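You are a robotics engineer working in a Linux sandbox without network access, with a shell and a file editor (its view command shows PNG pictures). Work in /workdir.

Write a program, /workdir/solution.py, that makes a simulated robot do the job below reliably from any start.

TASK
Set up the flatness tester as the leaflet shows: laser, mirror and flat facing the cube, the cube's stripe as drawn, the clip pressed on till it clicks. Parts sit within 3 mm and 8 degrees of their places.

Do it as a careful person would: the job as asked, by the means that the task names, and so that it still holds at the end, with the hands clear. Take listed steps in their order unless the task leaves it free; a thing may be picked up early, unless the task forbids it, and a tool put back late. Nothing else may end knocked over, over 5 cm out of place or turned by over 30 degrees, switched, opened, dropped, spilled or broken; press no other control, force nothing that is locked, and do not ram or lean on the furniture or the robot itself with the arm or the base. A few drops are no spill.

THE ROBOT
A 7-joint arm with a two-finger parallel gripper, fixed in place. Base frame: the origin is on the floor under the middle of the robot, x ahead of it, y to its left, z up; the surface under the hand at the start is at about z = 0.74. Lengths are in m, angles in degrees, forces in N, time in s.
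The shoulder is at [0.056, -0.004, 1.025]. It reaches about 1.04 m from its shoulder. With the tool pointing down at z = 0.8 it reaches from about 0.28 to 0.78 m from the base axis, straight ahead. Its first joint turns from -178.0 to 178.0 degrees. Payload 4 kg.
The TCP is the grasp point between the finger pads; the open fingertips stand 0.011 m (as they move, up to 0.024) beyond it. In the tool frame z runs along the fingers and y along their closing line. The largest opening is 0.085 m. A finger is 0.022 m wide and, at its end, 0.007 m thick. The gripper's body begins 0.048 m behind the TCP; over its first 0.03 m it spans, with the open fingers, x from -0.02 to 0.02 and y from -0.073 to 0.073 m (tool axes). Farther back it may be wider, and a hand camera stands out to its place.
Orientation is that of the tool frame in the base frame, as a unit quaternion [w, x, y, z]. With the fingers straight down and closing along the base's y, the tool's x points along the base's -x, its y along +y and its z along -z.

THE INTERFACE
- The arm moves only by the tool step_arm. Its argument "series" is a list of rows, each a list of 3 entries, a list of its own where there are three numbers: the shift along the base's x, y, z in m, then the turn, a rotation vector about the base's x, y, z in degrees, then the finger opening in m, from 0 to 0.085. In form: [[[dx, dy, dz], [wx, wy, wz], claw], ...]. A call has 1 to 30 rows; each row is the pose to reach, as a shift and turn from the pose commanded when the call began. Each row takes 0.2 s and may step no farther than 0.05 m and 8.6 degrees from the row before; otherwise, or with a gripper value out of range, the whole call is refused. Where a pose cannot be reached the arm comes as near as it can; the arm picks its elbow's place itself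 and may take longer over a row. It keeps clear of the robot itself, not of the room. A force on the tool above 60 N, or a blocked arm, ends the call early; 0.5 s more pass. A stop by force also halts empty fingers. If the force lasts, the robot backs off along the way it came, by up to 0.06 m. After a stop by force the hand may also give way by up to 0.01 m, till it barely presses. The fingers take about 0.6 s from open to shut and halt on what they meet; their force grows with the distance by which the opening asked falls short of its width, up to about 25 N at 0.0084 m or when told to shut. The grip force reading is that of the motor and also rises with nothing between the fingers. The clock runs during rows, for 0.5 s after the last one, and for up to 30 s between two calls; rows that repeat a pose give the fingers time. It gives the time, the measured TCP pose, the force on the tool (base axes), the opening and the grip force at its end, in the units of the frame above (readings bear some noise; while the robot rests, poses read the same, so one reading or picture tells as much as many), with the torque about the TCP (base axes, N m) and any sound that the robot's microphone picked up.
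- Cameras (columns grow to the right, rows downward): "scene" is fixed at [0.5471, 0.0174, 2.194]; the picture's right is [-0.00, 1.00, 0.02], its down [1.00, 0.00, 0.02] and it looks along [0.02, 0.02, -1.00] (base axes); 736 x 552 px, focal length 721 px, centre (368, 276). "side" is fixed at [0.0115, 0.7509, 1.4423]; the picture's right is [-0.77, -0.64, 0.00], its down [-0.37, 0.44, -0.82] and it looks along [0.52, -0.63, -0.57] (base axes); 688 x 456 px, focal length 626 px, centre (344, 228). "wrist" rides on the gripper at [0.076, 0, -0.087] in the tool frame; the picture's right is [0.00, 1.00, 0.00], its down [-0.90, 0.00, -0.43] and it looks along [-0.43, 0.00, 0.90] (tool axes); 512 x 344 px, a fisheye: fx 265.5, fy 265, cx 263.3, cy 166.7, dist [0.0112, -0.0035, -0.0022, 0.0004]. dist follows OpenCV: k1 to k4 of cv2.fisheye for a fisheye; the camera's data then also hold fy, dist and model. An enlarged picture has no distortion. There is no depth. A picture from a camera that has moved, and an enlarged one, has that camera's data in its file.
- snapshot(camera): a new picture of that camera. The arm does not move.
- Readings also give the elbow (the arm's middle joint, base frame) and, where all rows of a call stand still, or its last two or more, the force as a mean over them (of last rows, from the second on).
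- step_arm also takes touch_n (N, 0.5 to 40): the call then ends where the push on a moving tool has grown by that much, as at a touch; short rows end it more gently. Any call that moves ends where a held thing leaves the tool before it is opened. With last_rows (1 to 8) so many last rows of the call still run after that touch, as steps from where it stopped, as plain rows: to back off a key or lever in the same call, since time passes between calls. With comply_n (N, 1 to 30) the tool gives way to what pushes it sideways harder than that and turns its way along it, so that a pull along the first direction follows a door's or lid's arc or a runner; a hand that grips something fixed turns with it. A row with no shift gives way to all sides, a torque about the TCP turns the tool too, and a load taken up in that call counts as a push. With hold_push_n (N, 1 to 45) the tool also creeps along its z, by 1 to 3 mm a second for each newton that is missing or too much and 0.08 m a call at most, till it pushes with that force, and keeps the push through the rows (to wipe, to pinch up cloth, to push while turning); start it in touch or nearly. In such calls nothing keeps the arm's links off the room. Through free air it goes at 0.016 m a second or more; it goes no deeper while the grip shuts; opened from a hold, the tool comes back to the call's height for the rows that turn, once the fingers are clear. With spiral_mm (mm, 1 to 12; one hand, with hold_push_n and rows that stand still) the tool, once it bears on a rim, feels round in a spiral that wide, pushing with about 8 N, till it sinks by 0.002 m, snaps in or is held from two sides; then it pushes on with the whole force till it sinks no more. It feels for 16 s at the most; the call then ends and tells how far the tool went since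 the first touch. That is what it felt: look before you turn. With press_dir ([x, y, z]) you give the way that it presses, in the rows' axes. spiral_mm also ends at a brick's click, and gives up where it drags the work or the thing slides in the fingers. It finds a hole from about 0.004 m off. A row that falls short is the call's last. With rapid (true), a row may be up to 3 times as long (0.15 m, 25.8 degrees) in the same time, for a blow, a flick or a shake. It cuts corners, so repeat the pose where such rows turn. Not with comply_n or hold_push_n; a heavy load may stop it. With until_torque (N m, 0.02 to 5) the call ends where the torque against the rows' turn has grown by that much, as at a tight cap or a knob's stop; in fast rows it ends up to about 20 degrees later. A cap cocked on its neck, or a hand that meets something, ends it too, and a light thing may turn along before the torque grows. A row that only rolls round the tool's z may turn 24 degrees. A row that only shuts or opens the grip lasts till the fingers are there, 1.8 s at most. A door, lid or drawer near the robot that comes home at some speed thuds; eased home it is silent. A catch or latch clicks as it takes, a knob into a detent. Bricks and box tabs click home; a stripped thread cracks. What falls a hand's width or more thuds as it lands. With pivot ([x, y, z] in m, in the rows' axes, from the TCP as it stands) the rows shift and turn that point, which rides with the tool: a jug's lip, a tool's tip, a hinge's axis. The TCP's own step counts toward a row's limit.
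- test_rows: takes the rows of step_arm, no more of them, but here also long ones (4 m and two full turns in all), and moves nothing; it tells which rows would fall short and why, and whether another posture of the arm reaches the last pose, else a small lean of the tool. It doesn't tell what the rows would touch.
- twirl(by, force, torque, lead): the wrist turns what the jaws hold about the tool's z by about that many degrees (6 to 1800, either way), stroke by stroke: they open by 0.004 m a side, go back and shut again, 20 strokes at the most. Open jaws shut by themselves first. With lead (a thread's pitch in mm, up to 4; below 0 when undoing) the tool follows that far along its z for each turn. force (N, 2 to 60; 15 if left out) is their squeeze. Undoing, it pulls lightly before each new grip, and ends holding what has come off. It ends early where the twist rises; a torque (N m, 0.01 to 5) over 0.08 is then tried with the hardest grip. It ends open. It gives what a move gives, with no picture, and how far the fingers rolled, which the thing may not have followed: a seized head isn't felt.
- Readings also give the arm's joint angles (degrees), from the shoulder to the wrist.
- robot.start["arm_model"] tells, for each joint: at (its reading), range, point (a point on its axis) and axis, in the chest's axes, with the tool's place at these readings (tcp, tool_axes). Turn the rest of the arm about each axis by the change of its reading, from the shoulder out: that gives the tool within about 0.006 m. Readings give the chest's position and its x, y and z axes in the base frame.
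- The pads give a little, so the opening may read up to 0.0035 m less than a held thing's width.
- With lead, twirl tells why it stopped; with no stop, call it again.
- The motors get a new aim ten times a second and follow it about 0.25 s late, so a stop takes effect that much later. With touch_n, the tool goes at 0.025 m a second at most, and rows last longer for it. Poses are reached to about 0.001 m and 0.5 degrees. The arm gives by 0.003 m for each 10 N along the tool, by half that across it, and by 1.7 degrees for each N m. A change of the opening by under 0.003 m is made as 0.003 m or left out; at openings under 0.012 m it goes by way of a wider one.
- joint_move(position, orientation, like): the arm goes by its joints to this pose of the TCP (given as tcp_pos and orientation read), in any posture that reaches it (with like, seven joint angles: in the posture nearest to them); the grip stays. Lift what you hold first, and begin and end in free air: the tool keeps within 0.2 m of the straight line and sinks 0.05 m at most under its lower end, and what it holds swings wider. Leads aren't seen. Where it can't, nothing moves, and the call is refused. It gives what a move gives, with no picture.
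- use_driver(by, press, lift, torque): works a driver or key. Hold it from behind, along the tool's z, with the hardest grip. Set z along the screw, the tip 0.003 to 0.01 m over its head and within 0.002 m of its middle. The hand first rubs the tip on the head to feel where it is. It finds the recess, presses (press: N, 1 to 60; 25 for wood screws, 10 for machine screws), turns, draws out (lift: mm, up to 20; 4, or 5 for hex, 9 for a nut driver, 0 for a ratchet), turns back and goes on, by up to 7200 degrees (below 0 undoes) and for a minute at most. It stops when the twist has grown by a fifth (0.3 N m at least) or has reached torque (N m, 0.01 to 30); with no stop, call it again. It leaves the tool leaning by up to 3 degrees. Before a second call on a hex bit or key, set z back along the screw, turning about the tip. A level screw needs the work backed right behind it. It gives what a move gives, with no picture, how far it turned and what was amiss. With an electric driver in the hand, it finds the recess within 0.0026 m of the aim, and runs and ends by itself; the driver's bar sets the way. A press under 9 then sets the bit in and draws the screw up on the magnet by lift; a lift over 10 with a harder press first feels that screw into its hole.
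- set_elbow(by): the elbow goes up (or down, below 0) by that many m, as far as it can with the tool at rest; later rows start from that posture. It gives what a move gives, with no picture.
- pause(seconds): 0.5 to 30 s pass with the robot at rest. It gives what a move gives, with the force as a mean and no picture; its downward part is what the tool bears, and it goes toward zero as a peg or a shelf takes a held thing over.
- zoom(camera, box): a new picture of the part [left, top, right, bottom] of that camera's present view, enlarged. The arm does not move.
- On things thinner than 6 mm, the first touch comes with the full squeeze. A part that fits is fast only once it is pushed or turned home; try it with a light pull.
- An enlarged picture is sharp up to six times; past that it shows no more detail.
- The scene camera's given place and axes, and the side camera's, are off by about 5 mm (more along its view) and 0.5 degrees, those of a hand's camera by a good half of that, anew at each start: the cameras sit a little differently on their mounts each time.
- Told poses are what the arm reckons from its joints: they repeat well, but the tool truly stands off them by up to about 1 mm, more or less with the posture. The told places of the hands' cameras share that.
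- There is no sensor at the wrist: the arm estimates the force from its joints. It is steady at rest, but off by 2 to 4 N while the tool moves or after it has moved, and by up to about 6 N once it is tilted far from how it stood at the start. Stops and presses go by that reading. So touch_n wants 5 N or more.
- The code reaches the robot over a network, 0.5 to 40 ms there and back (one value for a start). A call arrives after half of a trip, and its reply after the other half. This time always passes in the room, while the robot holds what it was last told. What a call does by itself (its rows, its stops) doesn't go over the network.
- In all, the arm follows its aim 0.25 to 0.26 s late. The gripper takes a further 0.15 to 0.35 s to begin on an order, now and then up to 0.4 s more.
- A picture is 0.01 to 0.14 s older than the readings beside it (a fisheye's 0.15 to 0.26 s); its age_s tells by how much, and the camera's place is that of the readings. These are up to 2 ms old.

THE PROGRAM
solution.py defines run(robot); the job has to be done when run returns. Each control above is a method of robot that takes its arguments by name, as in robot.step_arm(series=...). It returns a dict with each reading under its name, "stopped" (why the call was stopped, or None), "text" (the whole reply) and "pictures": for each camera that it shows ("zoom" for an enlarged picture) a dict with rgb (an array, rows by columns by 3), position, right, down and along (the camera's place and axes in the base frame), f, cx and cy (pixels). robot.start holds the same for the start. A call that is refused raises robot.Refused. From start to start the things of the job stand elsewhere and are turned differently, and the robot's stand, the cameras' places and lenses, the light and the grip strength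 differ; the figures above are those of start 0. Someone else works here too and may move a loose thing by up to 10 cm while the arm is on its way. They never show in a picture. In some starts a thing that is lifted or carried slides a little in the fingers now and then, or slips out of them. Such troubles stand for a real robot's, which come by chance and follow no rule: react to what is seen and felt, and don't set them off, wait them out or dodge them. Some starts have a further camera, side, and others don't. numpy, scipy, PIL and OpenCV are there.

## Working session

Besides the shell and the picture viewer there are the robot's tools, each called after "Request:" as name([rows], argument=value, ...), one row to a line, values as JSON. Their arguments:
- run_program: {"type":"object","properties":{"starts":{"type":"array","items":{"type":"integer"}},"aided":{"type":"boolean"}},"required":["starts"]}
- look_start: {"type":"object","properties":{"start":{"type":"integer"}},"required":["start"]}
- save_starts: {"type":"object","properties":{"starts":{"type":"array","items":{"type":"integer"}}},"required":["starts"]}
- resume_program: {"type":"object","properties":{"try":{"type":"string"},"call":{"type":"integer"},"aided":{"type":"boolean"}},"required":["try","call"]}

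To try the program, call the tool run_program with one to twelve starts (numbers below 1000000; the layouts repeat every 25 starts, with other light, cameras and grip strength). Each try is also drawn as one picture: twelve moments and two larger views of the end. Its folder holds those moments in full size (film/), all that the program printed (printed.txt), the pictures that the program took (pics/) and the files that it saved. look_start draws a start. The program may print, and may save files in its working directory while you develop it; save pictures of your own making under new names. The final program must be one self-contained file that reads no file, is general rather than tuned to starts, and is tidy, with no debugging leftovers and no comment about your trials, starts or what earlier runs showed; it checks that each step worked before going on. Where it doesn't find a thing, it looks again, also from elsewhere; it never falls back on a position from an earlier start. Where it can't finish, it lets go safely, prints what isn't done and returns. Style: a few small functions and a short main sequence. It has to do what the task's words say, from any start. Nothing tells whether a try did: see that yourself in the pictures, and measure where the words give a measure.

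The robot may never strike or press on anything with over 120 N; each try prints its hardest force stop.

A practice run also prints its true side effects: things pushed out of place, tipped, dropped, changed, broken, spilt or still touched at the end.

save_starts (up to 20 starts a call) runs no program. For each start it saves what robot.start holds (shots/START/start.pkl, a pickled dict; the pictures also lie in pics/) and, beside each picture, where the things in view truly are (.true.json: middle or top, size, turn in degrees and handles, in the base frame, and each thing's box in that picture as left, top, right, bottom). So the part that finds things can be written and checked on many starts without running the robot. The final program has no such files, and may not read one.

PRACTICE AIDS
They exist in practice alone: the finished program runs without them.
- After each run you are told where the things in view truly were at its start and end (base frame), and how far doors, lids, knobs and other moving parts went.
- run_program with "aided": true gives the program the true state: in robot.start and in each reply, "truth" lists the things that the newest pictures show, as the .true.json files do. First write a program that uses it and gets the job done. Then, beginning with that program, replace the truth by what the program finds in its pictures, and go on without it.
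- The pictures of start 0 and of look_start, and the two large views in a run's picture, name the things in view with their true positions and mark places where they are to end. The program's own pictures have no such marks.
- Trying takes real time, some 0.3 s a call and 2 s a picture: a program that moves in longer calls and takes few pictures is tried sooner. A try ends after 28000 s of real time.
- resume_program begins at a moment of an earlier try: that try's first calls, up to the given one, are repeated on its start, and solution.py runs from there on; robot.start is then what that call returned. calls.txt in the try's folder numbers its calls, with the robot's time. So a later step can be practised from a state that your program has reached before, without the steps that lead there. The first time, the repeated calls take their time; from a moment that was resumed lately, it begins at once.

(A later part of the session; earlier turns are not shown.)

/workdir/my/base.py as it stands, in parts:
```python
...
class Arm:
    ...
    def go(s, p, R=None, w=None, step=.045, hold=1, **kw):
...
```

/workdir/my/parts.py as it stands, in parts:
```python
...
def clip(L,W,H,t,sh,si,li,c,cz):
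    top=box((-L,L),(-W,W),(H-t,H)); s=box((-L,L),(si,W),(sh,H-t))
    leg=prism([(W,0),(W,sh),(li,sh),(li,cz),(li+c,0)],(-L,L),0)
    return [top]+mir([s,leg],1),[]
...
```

View /workdir/my/m1.png

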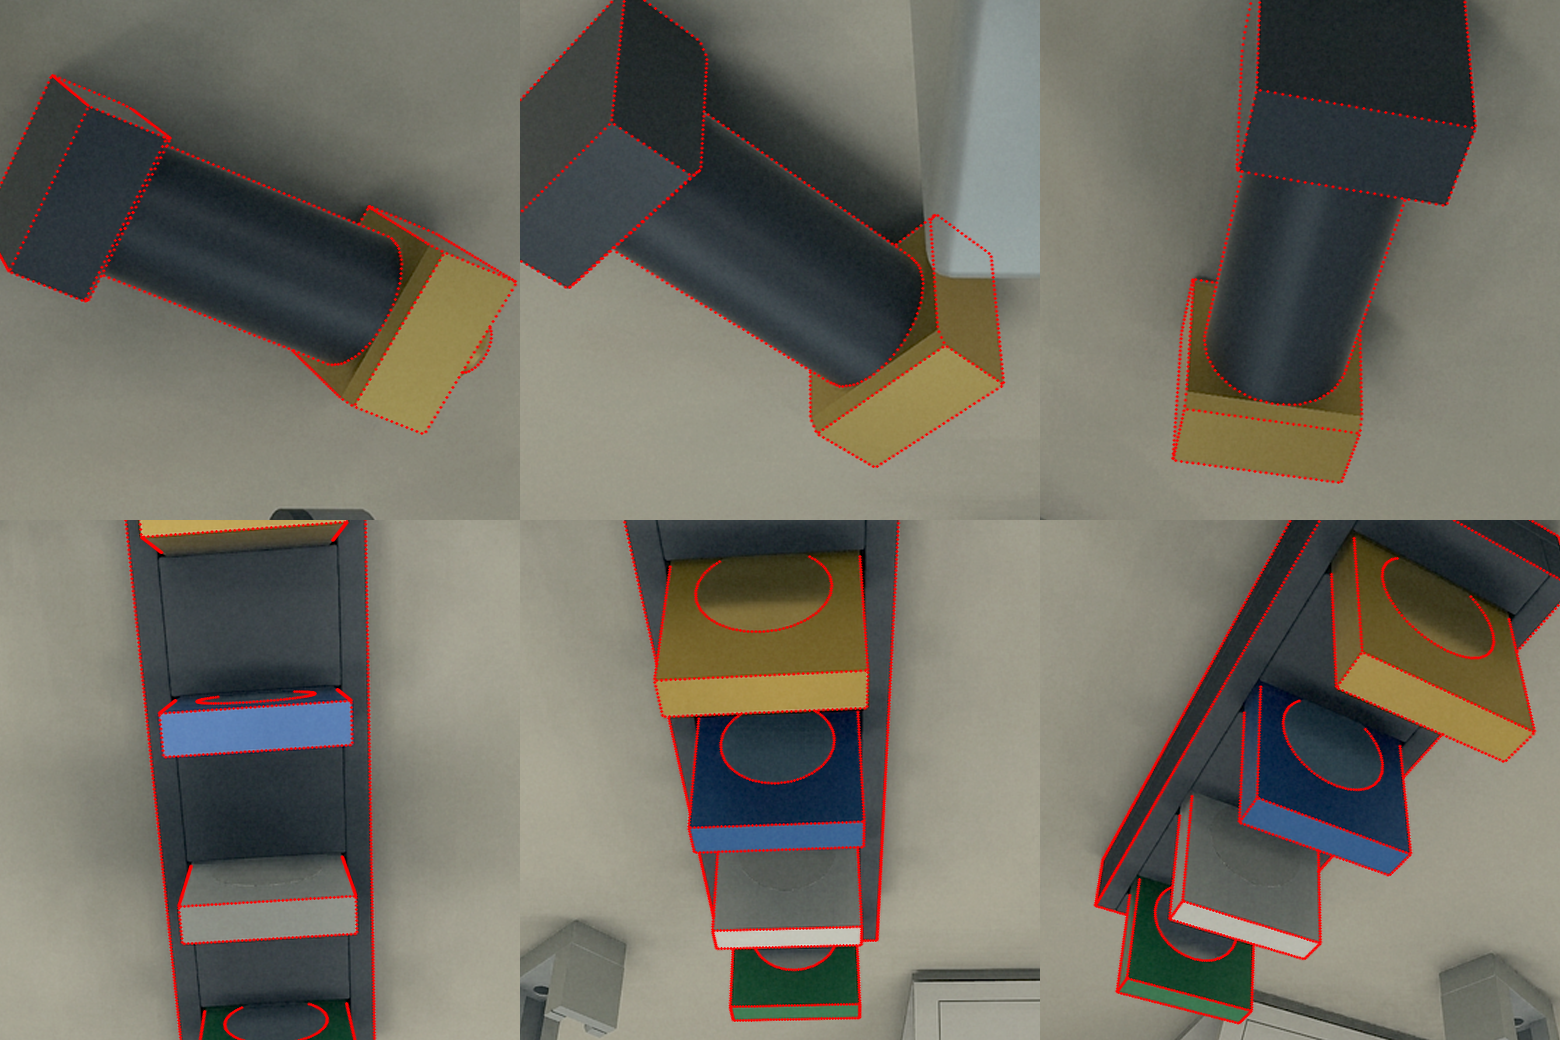

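```bash
mkdir -p /workdir/src; cd /workdir/src; cat > a_shapes.py <<'EOF'
"""Sets up the flatness tester in the leaflet's order.

Parts are found and measured by fitting their edges to the hand camera's pictures. A grasp is chosen
that suits both where a part lies and where it goes; failing that, the part is first put down elsewhere.
Poses are 4 x 4 matrices in metres; the parts' drawings are in millimetres.
"""
import itertools

import cv2
import numpy as np
from numpy.linalg import inv, norm
from scipy import ndimage
from scipy.optimize import least_squares
from scipy.spatial import ConvexHull
from scipy.spatial.transform import Rotation

TABLE = 0.74
UP = np.array([0., 0., 1.])


class Trouble(Exception):
    """A step went wrong; the text says how."""


# ---------------------------------------------------------------- poses

def frame(shift=(0, 0, 0), turn=(0, 0, 0)):
    pose = np.eye(4)
    pose[:3, :3] = Rotation.from_rotvec(turn, degrees=True).as_matrix()
    pose[:3, 3] = shift
    return pose


def spin(yaw, x=0., y=0., z=0.):
    return frame((x, y, z), (0, 0, yaw))


def raised(pose, by):
    return frame(UP * by) @ pose


def nudged(pose, shift=(0, 0, 0), turn=(0, 0, 0), about=(0, 0, 0)):
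    """The pose shifted, and turned round one of its own points, all in the base's axes."""
    point = carry(pose, np.asarray(about, float))
    return frame(point + shift, turn) @ frame(-point) @ pose


def carry(pose, points):
    return points @ np.swapaxes(pose[..., :3, :3], -1, -2) + (pose[:3, 3] if pose.ndim == 2 else pose[:, None, :3, 3])


def gap(start, end):
    """Shift and turn, in the base's axes, from one pose to another."""
    turn = Rotation.from_matrix(end[:3, :3] @ start[:3, :3].T).as_rotvec(degrees=True)
    return end[:3, 3] - start[:3, 3], turn


def unit(v):
    return v / np.maximum(norm(v, axis=-1, keepdims=True), 1e-12)


def dot(a, b):
    return np.sum(a * b, -1)


def wrap(angle):
    return (angle + 180) % 360 - 180


# ---------------------------------------------------------------- shapes

def box(x, y, z):
    return np.array(list(itertools.product(x, y, z)), float)


def prism(axis, span, outline):
    return np.array([np.roll([s, a, b], axis) for a, b in outline for s in span], float)


def ring(centre, radius, axis=2, n=20):
    a = np.arange(n) * 2 * np.pi / n
    return np.roll(np.c_[radius * np.cos(a), radius * np.sin(a), 0 * a], axis - 2, axis=1) + centre


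def rod(x0, x1, z, radius):
    return np.vstack([ring((x, 0, z), radius, 0) for x in (x0, x1)])


def oblong(x0, x1, y0, y1, z):
    return np.array([[x0, y0, z], [x1, y0, z], [x1, y1, z], [x0, y1, z]], float)


def mirrored(solid, *axes):
    solids = [solid]
    for axis in axes:
        solids += [s * np.where(np.arange(3) == axis, -1, 1) for s in solids]
    return solids


def wall(axis, span, inner, outer, foot, top):
    """A wall that runs along x or y, with a lead-in on its inner top edge."""
    outline = [(inner, foot), (outer, foot), (outer, top), (inner + 1, top), (inner, top - 1.5)]
    return prism(axis, span, [p[::-1] for p in outline] if axis else outline)


def holes(z):
    return [(ring((x, 0, z), 3.55), UP) for x in (-11, 11)]


class Shape:
    """Convex solids and flat marks, with sample points along every edge that a picture can show."""

    def __init__(self, solids, marks=(), step=1.):
        self.solids = [s / 1000 for s in solids]
        self.corners = np.vstack(self.solids)
        self.low, self.high = self.corners.min(0), self.corners.max(0)
        self.middle, self.radius = (self.low + self.high) / 2, norm(self.high - self.low) / 2
        hulls = [ConvexHull(s) for s in self.solids]
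        self.planes = [np.unique(h.equations.round(7), axis=0) for h in hulls]
        edges = [(*h.points[np.delete(h.simplices[f], k)], h.equations[f, :3], h.equations[g, :3])
                 for h in hulls for (f, k), g in np.ndenumerate(h.neighbors)
                 if g > f and h.equations[f, :3] @ h.equations[g, :3] < .9995]
        edges += [(a / 1000, b / 1000, np.array(normal), np.array(normal))
                  for loop, normal in marks for a, b in zip(loop, np.roll(loop, 1, 0))]
        samples = [(a + (b - a) * (k + .5) / n, unit(b - a), n1, n2) for a, b, n1, n2 in edges
                   for n in [max(1, round(norm(b - a) * 1000 / step))] for k in range(n)]
        points, along, n1, n2 = np.array(samples).transpose(1, 0, 2)
        around = np.array([self.contains(points + 1.2e-4 * (np.cos(a) * n1 + np.sin(a) * np.cross(along, n1)))
                           for a in np.radians(np.arange(15, 360, 30))])
        flush = (around.sum(0) == 6) & ((around != np.roll(around, 1, 0)).sum(0) == 2) & (dot(n1, n2) < .85)
        keep = ~flush & ~around.all(0)
        self.points, self.along, self.n1, self.n2 = points[keep], along[keep], n1[keep], n2[keep]
        self.is_mark = dot(self.n1, self.n2) > .9995
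        self.is_round = (dot(self.n1, self.n2) > .85) & ~self.is_mark

    def contains(self, points):
        return np.any([(points @ p[:, :3].T + p[:, 3]).max(1) < 0 for p in self.planes], 0)

    def hides(self, points, eye):
        hidden = np.zeros(len(points), bool)
        for p in self.planes:
            a, b = p[:, :3] @ points.T + p[:, 3:] + 5e-5, (p[:, :3] @ eye + p[:, 3] + 5e-5)[:, None]
            t = a / (a - b + 1e-12)
            hidden |= np.where(a > 0, np.where(b < 0, t, 2), 0).max(0) < np.where((a <= 0) & (b > 0), t, 1).min(0)
        return hidden

    def visible(self, pose, eye, others=()):
        """Indices of the edge points in sight of the eye, given other (shape, pose) pairs."""
        own_eye = carry(inv(pose), eye)
        front1, front2 = dot(own_eye - self.points, self.n1) > 0, dot(own_eye - self.points, self.n2) > 0
        seen = np.flatnonzero(np.where(self.is_round, front1 != front2, front1 | front2))
        seen = seen[~self.hides(self.points[seen], own_eye)]
        for shape, at in others:
            seen = seen[~shape.hides(carry(inv(at) @ pose, self.points[seen]), carry(inv(at), eye))]
        return seen


# The board's places as the leaflet shows them from above, the laser at -x: x and y in mm, turn in degrees.
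PLACES = {'cradle': (-98, 0, 0), 'seat': (30, 0, 0), 'flat': (30, 70, 0), 'mirror': (108, 0, -90),
          'screen': (30, -70, 0), 'lens': (-33, 0, 90)}
PINS = [carry(spin(turn, x, y), np.array([side, 0, 0])) for x, y, turn in PLACES.values() for side in (-11, 11)]
BOARD = Shape([box((-139.6, 139.6), (-94.7, 94.7), (0, 16))],
              [(ring(pin + UP * 23.8, 1.65, n=10), UP) for pin in PINS]
              + [(oblong(*sides, 16), UP) for sides in ((-134.1, -19.85, -89.25, -58), (-60.1, 97.1, -.85, .85),
                                                        (29.15, 30.85, -59.2, 59.2))], step=3)
BLOCK = Shape([box((-25, 25), (-72, 72), (0, 17.7))], step=2)
HOLDER = Shape([box((-24.2, 24.2), (-11.1, 11.1), (0, 10))] + mirrored(wall(1, (-11.1, 11.1), 18.55, 24.2, 10, 34), 0)
               + mirrored(wall(0, (14.55, 18.55), 4.4, 11.1, 10, 34), 0, 1), holes(10))
SEAT = Shape([box((-18.1, 18.1), (-18.1, 18.1), (0, 19.5))] + mirrored(wall(1, (-18.1, 18.1), 12.9, 18.1, 19.5, 25.6), 0)
             + mirrored(wall(0, (-12.9, 12.9), 12.9, 18.1, 19.5, 25.6), 1), holes(19.5))
CRADLE = Shape([box((-19, 19), (-16, 16), (0, 21.4))] + mirrored(wall(0, (-19, 19), 10.35, 16, 21.4, 31.5), 1)
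               + mirrored(wall(1, (16, 19), 9.45, 14, 11.5, 31.5), 0, 1), holes(21.4))
CUBE = Shape([box((-12.5, 12.5), (-12.5, 12.5), (0, 25))], [(carry(spin(45), oblong(-15.6, 15.6, -1.25, 1.25, 25)), UP)])
LASER = Shape(mirrored(prism(1, (-12, 12), [(0, 32), (24, 32), (24, 20.7), (22, 19.5), (2, 19.5), (0, 20.7)]), 0)
              + [rod(-19.5, 19.5, 12, 10), rod(32, 39, 12, 4)])
CLIP = Shape([box((-9, 9), (-19.55, 19.55), (22.9, 27.9))] + mirrored(box((-9, 9), (10.8, 19.55), (12.3, 22.9)), 1)
             + mirrored(prism(0, (-9, 9), [(19.55, 0), (19.55, 12.3), (16.45, 12.3), (16.45, 2), (17.55, 0)]), 1))
SLAB = box((-18, 18), (-4, 4), (0, 46))
FACED_PLATE = Shape([SLAB], [(ring((0, -4.1, 22), 12.5, 1, 48), (0, -1, 0))])
CLEAR_PLATE = Shape([SLAB], [(ring((0, 4.1 * side, 22), 12.5, 1, 48), (0, side, 0)) for side in (-1, 1)])


class Part:
    """A thing on the bench. It goes on `host` at `place`, sinking `depth` into it; `turns` are the turns
    about its z that leave it alike, and `grip_cost` rates gripping it along its x, y and z."""

    def __init__(self, name, shape, host=None, place=None, depth=0., turns=(0, 180), grip_cost=(0, 0, 0)):
        self.name, self.shape, self.host, self.place, self.depth = name, shape, host, place, depth
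        self.turns, self.grip_cost = turns, grip_cost
        self.pose, self.fitted = None, False

    def goals(self):
        return [self.host.pose @ self.place @ spin(turn) for turn in self.turns]

    def centre(self):
        return carry(self.pose, self.shape.middle)


def leaflet_steps(board):
    """The parts in the order of the leaflet's steps 2 to 8."""
    def pinned(name, shape, place):
        x, y, turn = PLACES[place]
        return Part(name, shape, board, spin(turn, x / 1000, y / 1000, .016), .008, grip_cost=(0, .6, 0))

    cradle, seat = pinned('cradle', CRADLE, 'cradle'), pinned('seat', SEAT, 'seat')
    holders = {name: pinned(name + ' holder', HOLDER, name) for name in ('flat', 'mirror', 'screen', 'lens')}
    plates = [Part(name, FACED_PLATE if faced else CLEAR_PLATE, holder, frame(UP * .01), .024,
                   (0,) if faced else (0, 180), (0, 2, 0))
              for (name, holder), faced in zip(holders.items(), (True, True, False, False))]
    return [cradle, seat,
            Part('cube', CUBE, seat, frame(UP * .0195), .006),
            Part('laser', LASER, cradle, frame(UP * .0194), .012, (0,)),
            Part('clip', CLIP, cradle, frame(UP * .0192), .0123, grip_cost=(2, 0, 2)),
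            *holders.values(), *plates]

EOF
cat > b_vision.py <<'EOF'

# ---------------------------------------------------------------- pictures

LYING = np.array([.02, .02, .0007, .2, .2, 20])      # how far a fit may shift (m) and turn (degrees) a pose
LOOSE = np.array([.005, .005, .005, 6, 6, 6])


class View:
    """A picture with the pose of its camera."""

    def __init__(self, picture, pose):
        self.picture, self.pose, self.eye, self.rgb = picture, pose, pose[:3, 3], picture['rgb']
        self.slopes = None

    def project(self, points):
        lens, seen = self.picture, (points - self.eye) @ self.pose[:3, :3]
        if 'dist' in lens:
            angle = np.arctan2(norm(seen[..., :2], axis=-1, keepdims=True), seen[..., 2:])
            bend = 1 + sum(k * angle ** (2 * i + 2) for i, k in enumerate(lens['dist']))
            flat = unit(seen[..., :2]) * angle * bend
        else:
            flat = seen[..., :2] / np.maximum(seen[..., 2:], 1e-3)
        return flat * (lens['f'], lens.get('fy', lens['f'])) + (lens['cx'] - .5, lens['cy'] - .5)

    def rays(self, pixels):
        flat = (pixels + .5 - (self.picture['cx'], self.picture['cy'])) / self.picture['f']
        return np.concatenate([flat, np.ones_like(flat[..., :1])], -1) @ self.pose[:3, :3].T

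    def shows(self, pixels, border=3):
        return np.all((pixels > border) & (pixels < np.array(self.rgb.shape[1::-1]) - border), -1)

    def pixel_size(self, point):
        return norm(point - self.eye) / self.picture['f']

    def patch(self, centre, half, pixel):
        """An undistorted view aimed at a point, `half` metres to each side, `pixel` metres a pixel."""
        n, pose = 2 * int(half / pixel), self.pose.copy()
        pose[:3, 2] = unit(centre - self.eye)
        pose[:3, 0] = unit(np.cross(pose[:3, 1], pose[:3, 2]))
        pose[:3, 1] = np.cross(pose[:3, 2], pose[:3, 0])
        view = View({'rgb': None, 'f': norm(centre - self.eye) / pixel, 'cx': n / 2, 'cy': n / 2}, pose)
        source = self.project(self.eye + view.rays(np.dstack(np.mgrid[:n, :n][::-1]))).astype(np.float32)
        smooth = cv2.GaussianBlur(self.rgb, (0, 0), max(.4 * pixel / self.pixel_size(centre), .3))
        view.rgb = cv2.remap(smooth, source, None, cv2.INTER_CUBIC, borderMode=cv2.BORDER_REPLICATE)
        return view

    def gradients(self):
        if self.slopes is None:
            self.slopes = gradients(self.rgb)
        return self.slopes

    def outline(self, shape, pose, others=()):
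        """The edge points in the picture: their indices, pixels and normals."""
        seen = shape.visible(pose, self.eye, others)
        pixels = self.project(carry(pose, shape.points[seen]))
        along = self.project(carry(pose, shape.points[seen] + 1e-4 * shape.along[seen])) - pixels
        ok = self.shows(pixels) & (norm(along, axis=1) > .25e-4 / self.pixel_size(pose[:3, 3]))
        return seen[ok], pixels[ok], unit(along[ok])[:, ::-1] * (1, -1)


def gradients(rgb):
    smooth = cv2.GaussianBlur(rgb.astype(np.float32), (0, 0), .8)
    level = 64 * np.sqrt(cv2.blur(smooth.mean(2), (21, 21)) + 6)[..., None]
    return cv2.Scharr(smooth, -1, 1, 0) / level, cv2.Scharr(smooth, -1, 0, 1) / level


def edge_field(gx, gy, faint=.08):
    """Two channels that tell the edges' direction but neither their sign nor, much, their strength."""
    xx, yy, xy = dot(gx, gx), dot(gy, gy), dot(gx, gy)
    return np.dstack([xx - yy, 2 * xy]) / (xx + yy + faint ** 2)[..., None]


def edge_offsets(view, pixels, normals, reach):
    """How far along each normal the picture's nearest clear edge lies, in pixels; nan where there is none."""
    steps, along = np.arange(-reach, reach + .1, .5), normals[:, ::-1] * (1, -1)
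    if not len(pixels):
        return np.zeros(0)
    lines = [(pixels[:, None] + steps[:, None] * normals[:, None] + k * along[:, None]).astype(np.float32)
             for k in (-1.5, 0, 1.5)]
    gx, gy = (sum(cv2.remap(g, line, None, cv2.INTER_LINEAR) for line in lines) / 3 for g in view.gradients())
    across, askew = (norm(gx * d[:, :1, None] + gy * d[:, 1:, None], axis=2) for d in (normals, along))
    before, here, after = across[:, :-2], across[:, 1:-1], across[:, 2:]
    peak = (here > before) & (here >= after) & (here > 2.5 * askew[:, 1:-1]) & (here > .07)
    merit = peak * np.sqrt(np.minimum(here, .4)) / (1 + (2 * steps[1:-1] / reach) ** 2)
    best = np.arange(len(pixels)), merit.argmax(1)
    fine = .25 * (before - after)[best] / np.minimum((before - 2 * here + after)[best], -1e-9)
    return np.where(merit[best] > 0, steps[1:-1][best[1]] + fine, np.nan)


def agreement(view, shape, pose, others=(), only=None):
    """The share of the shape's visible edges that the picture bears out."""
    seen, pixels, normals = view.outline(shape, pose, others)
    close = np.abs(edge_offsets(view, pixels, normals, 3)) < max(.8, .00017 / view.pixel_size(pose[:3, 3]))
    close = close if only is None else close[only[seen]]
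    return close.sum() / (len(close) + 5)


def fit(view, shape, start, slack, others=(), reach=.002):
    """Moves a pose till the shape's edges lie on the picture's. Gives the pose and its agreement."""
    def moved(x):
        return nudged(start, x[:3] * slack[:3], x[3:] * slack[3:], shape.middle)

    x, pixel = np.zeros(6), view.pixel_size(carry(start, shape.middle))
    for span in np.geomspace(max(reach / pixel, 3), 2.5, 6):
        seen, pixels, normals = view.outline(shape, moved(x), others)
        offsets = edge_offsets(view, pixels, normals, span)
        found = np.isfinite(offsets)
        if found.sum() < 15:
            return start, 0.
        points, normals, offsets = shape.points[seen[found]], normals[found], offsets[found]
        slope = np.array([dot(view.project(carry(moved(x + d), points)) - pixels[found], normals)
                          for d in np.eye(6) * 1e-4]).T / 1e-4
        step = np.zeros(6)
        for _ in range(5):
            weight = 200 / len(points) / (span / 3) ** 2 / (1 + ((offsets - slope @ step) / (span / 5)) ** 2)
            step = np.linalg.solve(slope.T * weight @ slope + np.eye(6), slope.T * weight @ offsets - x)
        x += step
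    return moved(x), agreement(view, shape, moved(x), others)


def search(view, shape, guesses, span, others=(), keep=3, normal=UP):
    """Slides each guessed pose up to `span` over the plane with this normal; gives the best matches."""
    centre = np.mean([carry(pose, shape.middle) for pose in guesses], 0)
    pixel = max(shape.radius / 42, .7 * view.pixel_size(centre))
    patch = view.patch(centre, 1.15 * shape.radius + span + 4 * pixel, pixel)
    field = cv2.GaussianBlur(edge_field(*patch.gradients()), (0, 0), .6)
    margin, matches = int(span / pixel), []
    for pose in guesses:
        _, pixels, normals = patch.outline(shape, pose, others)
        inner = patch.shows(pixels, margin + 1)
        cell, (nx, ny) = np.rint(pixels[inner]).astype(int) - margin, normals[inner].T
        stencil = np.zeros((len(field) - 2 * margin,) * 2 + (2,), np.float32)
        stencil[cell[:, 1], cell[:, 0]] = np.c_[nx * nx - ny * ny, 2 * nx * ny]
        scores = cv2.matchTemplate(field, stencil, cv2.TM_CCORR) / (dot(stencil, stencil).sum() + 20)
        _, score, _, where = cv2.minMaxLoc(scores)
        middle = carry(pose, shape.middle)
        ray = patch.rays(patch.project(middle) + where - margin)
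        matches.append((score, nudged(pose, patch.eye + ray * dot(middle - patch.eye, normal) / dot(ray, normal) - middle)))
    return sorted(matches, key=lambda match: -match[0])[:keep]

EOF
cat > c_plan.py <<'EOF'

# ---------------------------------------------------------------- the hand and the room it needs

SHOULDER = np.array([.06, 0, 1.025])
UPPER_ARM, FOREARM, HAND_LENGTH = .4208, .3143, .3096
CAMERA = np.array([.076, 0, -.087])
FINGERS_DOWN = np.diag([-1., 1, -1, 1])
MARGIN = .005                                        # between an open finger and the part


def tool_pose(position, heading, pitch=0., roll=0.):
    return frame(position, (0, 0, heading)) @ frame(turn=(0, pitch, 0)) @ frame(turn=(roll, 0, 0)) @ FINGERS_DOWN


def tool_angles(pose):
    """Heading, pitch and roll of a tool pose."""
    return Rotation.from_matrix((pose @ FINGERS_DOWN)[:3, :3]).as_euler('ZYX', degrees=True)


def tip_length(width):
    """How far the fingertips stand beyond the TCP at this opening."""
    return np.sqrt(.0575 ** 2 - (width / 2 - .0057) ** 2) - .033


def hand_boxes(width, opening):
    """The fingers, between two openings, and the rest of the hand, as boxes in the tool frame (mm)."""
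    inner, outer, tip = 500 * width, 500 * opening, 1000 * tip_length(width)
    fingers = [((-11, 11), (inner, outer + 8), (tip - 12, tip)), ((-11, 11), (inner, outer + 13), (tip - 38, tip - 10)),
               ((-20, 20), (inner, outer + 33), (-78, 1000 * tip_length(opening) - 35))]
    body = [((-20, 20), (-66, 66), (-95, -48)), ((-40, 40), (-44, 44), (-190, -76)), ((-45, 45), (-45, 45), (-330, -190)),
            ((60, 92), (-15, 15), (-118, -79)), ((90, 103), (-15, 15), (-118, -88)),
            ((40, 88), (-50, 50), (-170, -118)), ((-61, -37), (-26, 26), (-135, -74))]
    return [b for sides in fingers for b in mirrored(box(*sides), 1)] + [box(*sides) for sides in body]


def hand_points(width, opening):
    """Points all over the hand's surface, closest together at the fingertips."""
    points = []
    for corners in hand_boxes(width, opening):
        low, high = corners[0], corners[-1]
        step = 4.5 if high[2] > 0 else 9 if high[2] > -40 else 15
        grid = box(*(np.linspace(a, b, int(np.ceil((b - a) / step)) + 1) for a, b in zip(low, high)))
        points.append(grid[((grid == low) | (grid == high)).any(1)])
    return np.vstack(points) / 1000


def posture(tools):
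    """For tool poses, with the elbow up: the wrist's distance from the shoulder, its bend and its roll."""
    x, z = tools[..., :3, 0], tools[..., :3, 2]
    arm = tools[..., :3, 3] - HAND_LENGTH * z - SHOULDER
    reach, ahead = norm(arm, axis=-1), unit(arm)
    slant = np.arccos(np.clip((reach ** 2 + FOREARM ** 2 - UPPER_ARM ** 2) / (2 * reach * FOREARM), -1, 1))[..., None]
    forearm = np.cos(slant) * ahead - np.sin(slant) * unit(UP - ahead[..., 2:] * ahead)
    bend = np.degrees(np.arccos(np.clip(dot(forearm, z), -1, 1)))
    return reach, bend, np.degrees(np.arctan2(dot(np.cross(x, forearm), z), dot(x, forearm)))


def strain(tools):
    """How awkward tool poses are for the arm; infinite where it can't take them."""
    reach, bend, roll = posture(tools)
    cost = (np.maximum(reach - .70, 0) / .015 + np.maximum(abs(roll) - 140, 0) / 15
            + np.maximum(35 - bend, 0) / 10 + np.maximum(bend - 105, 0) / 5)
    return np.where((reach < .729) & (reach > .27) & (bend > 15) & (bend < 114) & (abs(roll) < 168), cost, np.inf)


class Ground:
    """A map of how high things stand on the bench."""
    ORIGIN, CELL, SIZE = np.array([.1, -.8]), .002, (550, 850)

    def __init__(self, heights):
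        self.heights, self.widened = heights, {}

    @classmethod
    def cells(cls, points):
        return np.clip(np.rint((points[..., :2] - cls.ORIGIN) / cls.CELL).astype(int), 0, np.array(cls.SIZE) - 1)

    @classmethod
    def cover(cls, points):
        mask = np.zeros(cls.SIZE, np.uint8)
        return cv2.fillConvexPoly(mask, cv2.convexHull(cls.cells(points)[:, ::-1].astype(np.int32)), 1) > 0

    def overlap(self, points, margin):
        """How far sets of points must rise to be above all that stands within `margin` of them."""
        if margin not in self.widened:
            size = 2 * round(margin / self.CELL) + 1
            self.widened[margin] = cv2.dilate(self.heights, cv2.getStructuringElement(cv2.MORPH_ELLIPSE, (size, size)))
        cells = self.cells(points)
        return (self.widened[margin][cells[..., 0], cells[..., 1]] - points[..., 2]).max(-1)


# ---------------------------------------------------------------- grasps

def grasps_across(part, axis):
    """Tool poses, in the part's frame, that close along one of its axes, and a cost for each."""
    shape, closing = part.shape, np.eye(3)[axis]
    width, sides = (shape.high - shape.low)[axis], []
    for face in (shape.low[axis] + .0003, shape.high[axis] - .0003):
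        grid = box(*([face] if k == axis else np.arange(shape.low[k] + .0007, shape.high[k], .0015) for k in range(3)))
        sides.append(grid[shape.contains(grid)] - shape.middle)
    tips = box(np.array([0, 5, -5, 11, -11, 18, -18, 26, -26, 33, -33]) / 1000, [0], np.arange(-14, 20, 2) / 1000)
    poses, costs = [], []
    for angle in range(0, 360, 5):
        tool = frame(shape.middle, closing * angle) @ np.r_[np.c_[np.roll(np.eye(3), axis - 1, 0), np.zeros(3)], [[0, 0, 0, 1]]]
        faces = [side @ tool[:3, :3] for side in sides]
        under = [(abs(f[:, 0] - tips[:, :1]) < .0105) & (f[:, 2] < tips[:, 2:] - .001) & (f[:, 2] > tips[:, 2:] - .037)
                 for f in faces]
        area = 2.25 * np.minimum(under[0].sum(1), under[1].sum(1))
        off_centre = abs(under[0] @ faces[0][:, 0]) / np.maximum(under[0].sum(1), 1)
        behind = tips[:, 2] - carry(inv(tool), shape.corners)[:, 2].min()
        for k in np.flatnonzero((area > 40) & (behind < .045)):
            grasp = tool @ frame(tips[k] - UP * tip_length(width))
            poses += [grasp, grasp @ np.diag([-1., -1, 1, 1])]
            costs += [150 / area[k] + off_centre[k] / .015 + abs(tips[k, 0]) / .03 + part.grip_cost[axis]] * 2
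    return poses, costs


class Grasps:
    """All the ways to grip a part."""

    def __init__(self, part):
        found = [grasps_across(part, axis) for axis in range(3)]
        self.poses, self.costs = np.array(sum((f[0] for f in found), [])), np.array(sum((f[1] for f in found), []))
        self.axes = np.repeat(range(3), [len(f[0]) for f in found])
        self.widths = part.shape.high - part.shape.low
        self.points = [hand_points(width, min(width + 2 * MARGIN, .085)) for width in self.widths]

    def arm_costs(self, pose):
        tools = pose @ self.poses
        lean = np.degrees(np.arccos(np.clip(-tools[:, 2, 2], -1, 1)))
        usable = (lean < 58) & (abs(tools[:, 2, 1]) < .6)
        costs = np.full(len(tools), np.inf)
        tools = tools[usable]
        costs[usable] = (lean[usable] / 28) ** 2 + strain(tools) + strain(raised(tools, .04)) / 2
        return costs

    def room_cost(self, k, pose, ground):
        return crowding(ground, carry(pose @ self.poses[k], self.points[self.axes[k]]))

    def best(self, poses, ground, beat=np.inf):
        """The cheapest grasp that suits all these poses of the part: its cost and index."""
        costs, best = self.costs + sum(self.arm_costs(pose) for pose in poses), (beat, None)
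        for k in np.argsort(costs):
            cost = costs[k]
            if cost >= best[0]:
                break
            for pose in poses:
                cost += self.room_cost(k, pose, ground) if cost < best[0] else 0
            best = min(best, (cost, k), key=lambda choice: choice[0])
        return best


def crowding(ground, points):
    """How tight the room is for the hand; infinite where it would touch something."""
    if ground.overlap(points, .002) > -.002:
        return np.inf
    return .7 * (ground.overlap(points, .006) > -.004) + .5 * (ground.overlap(points[points[:, 2] > TABLE + .05], .016) > -.012)

EOF
cat > d_motion.py <<'EOF'

# ---------------------------------------------------------------- the arm

class Arm:
    """The robot's moves and pictures, in terms of poses."""

    def __init__(self, robot):
        self.robot, self.opening = robot, .085
        self.camera_fix, self.mount = np.eye(4), None
        self.read(robot.start)

    def read(self, reply):
        self.reply = reply
        w, x, y, z = reply['orientation']
        self.pose = frame(reply['tcp_pos'], Rotation.from_quat([x, y, z, w]).as_rotvec(degrees=True))
        return reply

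    def follow(self, poses, **options):
        """One call through these poses; gives why it was stopped, if it was."""
        rows = [[*(v.tolist() for v in gap(self.pose, pose)), self.opening] for pose in poses]
        return self.read(self.robot.step_arm(series=rows, **options))['stopped']

    def slide(self, goal, step=.02, **options):
        """A short straight move."""
        shift, turn = gap(self.pose, goal)
        n = int(min(max(norm(shift) / step, norm(turn) / 6) + 1, 29))
        return self.follow([nudged(self.pose, shift * k / n, turn * k / n) for k in range(1, n + 1)] + [goal], **options)

    def settle(self, goal):
        """A short move, repeated if it doesn't end right at the goal."""
        for _ in range(3):
            stopped = self.slide(goal)
            shift, turn = gap(self.pose, goal)
            if stopped or (norm(shift[:2]) < .0003 and norm(turn) < .4):
                return stopped

    def grip(self, opening):
        self.opening = float(np.clip(opening, 0, .085))
        self.follow([self.pose] * 3)
        return self.reply['grip_width']

    def leg(self, start, goal, roll):
        """Rows from one pose to another that turn the way the wrist, now at `roll`, can go."""
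        a, b = tool_angles(start), tool_angles(goal)
        swing = np.degrees(np.arctan2(*(goal[1::-1, 3] - SHOULDER[1::-1])) - np.arctan2(*(start[1::-1, 3] - SHOULDER[1::-1])))
        expected = posture(goal)[2] - roll + swing
        turn = np.r_[expected + wrap(b[0] - a[0] - expected), b[1:] - a[1:]]
        shift = goal[:3, 3] - start[:3, 3]
        n = int(max(norm(shift) / .035, (abs(turn[0]) + norm(turn[1:])) / 7.5)) + 1
        return [tool_pose(start[:3, 3] + shift * k / n, *(a + turn * k / n)) for k in range(1, n + 1)]

    def route(self, goal, ground, points, radius):
        """Up, across and down, turning no farther out than `radius`; gives a cost and the rows."""
        def drawn_in(pose):
            out = (pose[:3, 3] - SHOULDER) * (1, 1, 0)
            return nudged(pose, -unit(out) * max(norm(out) - radius, 0))

        def rows(stops):
            rolls = [self.reply['joint angles'][6]] * 3 + [posture(stop)[2] for stop in stops[3:]]
            return [row for a, b, roll in zip(stops, stops[1:], rolls) if norm(a - b) > 1e-4 for row in self.leg(a, b, roll)]

        def stops(height):
            across = [raised(pose, height - pose[2, 3]) for pose in (self.pose, drawn_in(self.pose), drawn_in(goal), goal)]
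            return [self.pose, *across, goal]

        level = np.array(rows(stops(TABLE))[:] + [goal])
        height = max(level[:, 2, 3] + ground.overlap(carry(level, points), .016)) + .012
        path = rows(stops(max(height, min(self.pose[2, 3], goal[2, 3])))) or [goal]
        reach, bend, _ = posture(np.array(path))
        return height + .002 * len(path) + (reach.max() > .732) + (bend.max() > 116) + .1 * (bend.min() < 12), path

    def travel(self, goal, ground, points):
        """Goes to a pose, keeping these points of the hand and its load clear of the ground."""
        path = min((self.route(goal, ground, points, radius) for radius in (1, .64, .56, .48)), key=lambda r: r[0])[1]
        while path:
            leg, path = path[:29], path[29:]
            stopped = self.follow(leg + leg[-1:] * (not path))
            shift, turn = gap(self.pose, leg[-1])
            if stopped or norm(shift) > .004 or norm(turn) > 2.5:
                raise Trouble(stopped or 'the arm fell short')

    def view(self, picture):
        told = frame(picture['position'], Rotation.from_matrix(
            np.array([picture['right'], picture['down'], picture['along']]).T).as_rotvec(degrees=True))
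        self.mount = inv(self.pose) @ told
        return View(picture, told @ self.camera_fix)

    def snapshot(self):
        picture = self.robot.snapshot(camera='wrist')['pictures']['wrist']
        self.lens = picture
        return self.view(picture)

    def zoom(self, points):
        """An enlarged picture of the hand camera that takes in these points."""
        pixels = View(self.lens, self.pose @ self.mount @ self.camera_fix).project(points)
        size = np.array(self.lens['rgb'].shape[1::-1])
        half = np.clip(np.ptp(pixels, axis=0).max() / 2 + 3, 43, 150)
        middle = np.clip((pixels.min(0) + pixels.max(0)) / 2, half, size - half)
        return self.view(self.robot.zoom(camera='wrist', box=np.r_[middle - half, middle + half].tolist())['pictures']['zoom'])

EOF
cd /workdir; cat > my/t1.py <<'EOF'
import time,sys
t=time.time()
exec(''.join(open('/workdir/src/'+f).read() for f in ('a_shapes.py','b_vision.py','c_plan.py','d_motion.py')))
print(time.time()-t)
b=Part('board',BOARD); steps=leaflet_steps(b)
for p in steps[:6]+steps[9:10]:
    t=time.time(); g=Grasps(p); print(p.name,len(p.shape.points),len(g.poses),np.bincount(g.axes),[round(g.costs[g.axes==a].min(),2) for a in set(g.axes)],len(g.points[0]),time.time()-t, np.linalg.det(g.poses[:,:3,:3]).min(), [g.poses[g.axes==a][0][:3,1].round(2) for a in set(g.axes)])
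print(posture(tool_pose((.322,.2756,1.0522),0)), posture(tool_pose((.3151,-.335,.9908),0)))
EOF
python3 my/t1.py
```

```text
0.708951473236084Traceback (most recent call last):
  File "/workdir/my/t1.py", line 7, in <module>
    t=time.time(); g=Grasps(p); print(p.name,len(p.shape.points),len(g.poses),np.bincount(g.axes),[round(g.costs[g.axes==a].min(),2) for a in set(g.axes)],len(g.points[0]),time.time()-t, np.linalg.det(g.poses[:,:3,:3]).min(), [g.poses[g.axes==a][0][:3,1].round(2) for a in set(g.axes)])
                     ~~~~~~^^^
  File "<string>", line 480, in __init__
  File "<string>", line 397, in hand_points
  File "<string>", line 397, in <genexpr>
    raise ValueError(
        f"Number of samples, {num}, must be non-negative."
    )
ValueError: Number of samples, -1, must be non-negative.
```

```bash
cd /workdir; ls -la . src my runs; wc -l src/*
```

```text
.:
total 40
drwxr-xr-x  8 agent agent 4096 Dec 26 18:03 .
drwxr-xr-x 22 root  root  4096 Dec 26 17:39 ..
drwxr-xr-x  2 agent agent 4096 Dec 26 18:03 my
drwxr-xr-x  2 agent agent 4096 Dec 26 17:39 pics
drwxr-xr-x  7 agent agent 4096 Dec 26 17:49 runs
drwxr-xr-x 14 agent agent 4096 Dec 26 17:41 shots
-rw-r--r--  1 agent agent 5580 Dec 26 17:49 solution.py
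drwxr-xr-x  2 agent agent 4096 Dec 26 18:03 src
drwxr-xr-x  3 agent agent 4096 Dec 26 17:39 start0

my:
total 18044
drwxr-xr-x 2 agent agent    4096 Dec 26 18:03 .
drwxr-xr-x 8 agent agent    4096 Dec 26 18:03 ..
-rw-r--r-- 1 agent agent     278 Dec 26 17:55 D0.pkl
-rw-r--r-- 1 agent agent    3661 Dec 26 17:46 base.py
-rw-r--r-- 1 agent agent    2498 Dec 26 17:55 cal1.py
-rw-r--r-- 1 agent agent     653 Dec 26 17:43 e1.py
-rw-r--r-- 1 agent agent    1031 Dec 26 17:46 e2.py
-rw-r--r-- 1 agent agent    1919 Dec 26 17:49 e3.py
-rw-r--r-- 1 agent agent    5254 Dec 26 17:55 geo.py
-rw-r--r-- 1 agent agent 1943650 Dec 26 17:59 m1.png
-rw-r--r-- 1 agent agent 2012090 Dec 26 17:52 m2.png
-rw-r--r-- 1 agent agent 1031243 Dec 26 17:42 m3.png
-rw-r--r-- 1 agent agent 2047096 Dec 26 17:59 m_block.png
-rw-r--r-- 1 agent agent 1886544 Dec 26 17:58 m_clip.png
-rw-r--r-- 1 agent agent 1954001 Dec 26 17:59 m_cradle.png
-rw-r--r-- 1 agent agent 1811240 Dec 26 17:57 m_cube.png
-rw-r--r-- 1 agent agent 1922910 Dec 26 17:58 m_holder.png
-rw-r--r-- 1 agent agent 1818567 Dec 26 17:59 m_laser.png
-rw-r--r-- 1 agent agent 1956442 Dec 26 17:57 m_seat.png
-rw-r--r-- 1 agent agent     695 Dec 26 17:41 mont.py
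-rw-r--r-- 1 agent agent    1292 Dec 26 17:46 ortho.py
-rw-r--r-- 1 agent agent    5484 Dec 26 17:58 parts.py
-rw-r--r-- 1 agent agent     619 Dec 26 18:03 t1.py
-rw-r--r-- 1 agent agent     667 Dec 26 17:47 v1.py
-rw-r--r-- 1 agent agent     417 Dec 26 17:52 v2.py
-rw-r--r-- 1 agent agent    1287 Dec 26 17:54 v3.py

runs:
total 28
drwxr-xr-x 7 agent agent 4096 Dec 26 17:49 .
drwxr-xr-x 8 agent agent 4096 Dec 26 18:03 ..
drwxr-xr-x 4 agent agent 4096 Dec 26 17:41 002_start0
drwxr-xr-x 4 agent agent 4096 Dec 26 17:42 003_start7
drwxr-xr-x 4 agent agent 4096 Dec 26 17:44 004_start9
drwxr-xr-x 4 agent agent 4096 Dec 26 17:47 005_start0
drwxr-xr-x 4 agent agent 4096 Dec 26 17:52 006_start0

src:
total 44
drwxr-xr-x 2 agent agent 4096 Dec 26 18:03 .
drwxr-xr-x 8 agent agent 4096 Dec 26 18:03 ..
-rw-r--r-- 1 agent agent 9863 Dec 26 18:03 a_shapes.py
-rw-r--r-- 1 agent agent 7514 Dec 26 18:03 b_vision.py
-rw-r--r-- 1 agent agent 7813 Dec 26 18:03 c_plan.py
-rw-r--r-- 1 agent agent 5021 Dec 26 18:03 d_motion.py
  215 src/a_shapes.py
  140 src/b_vision.py
  157 src/c_plan.py
  100 src/d_motion.py
  612 total
```

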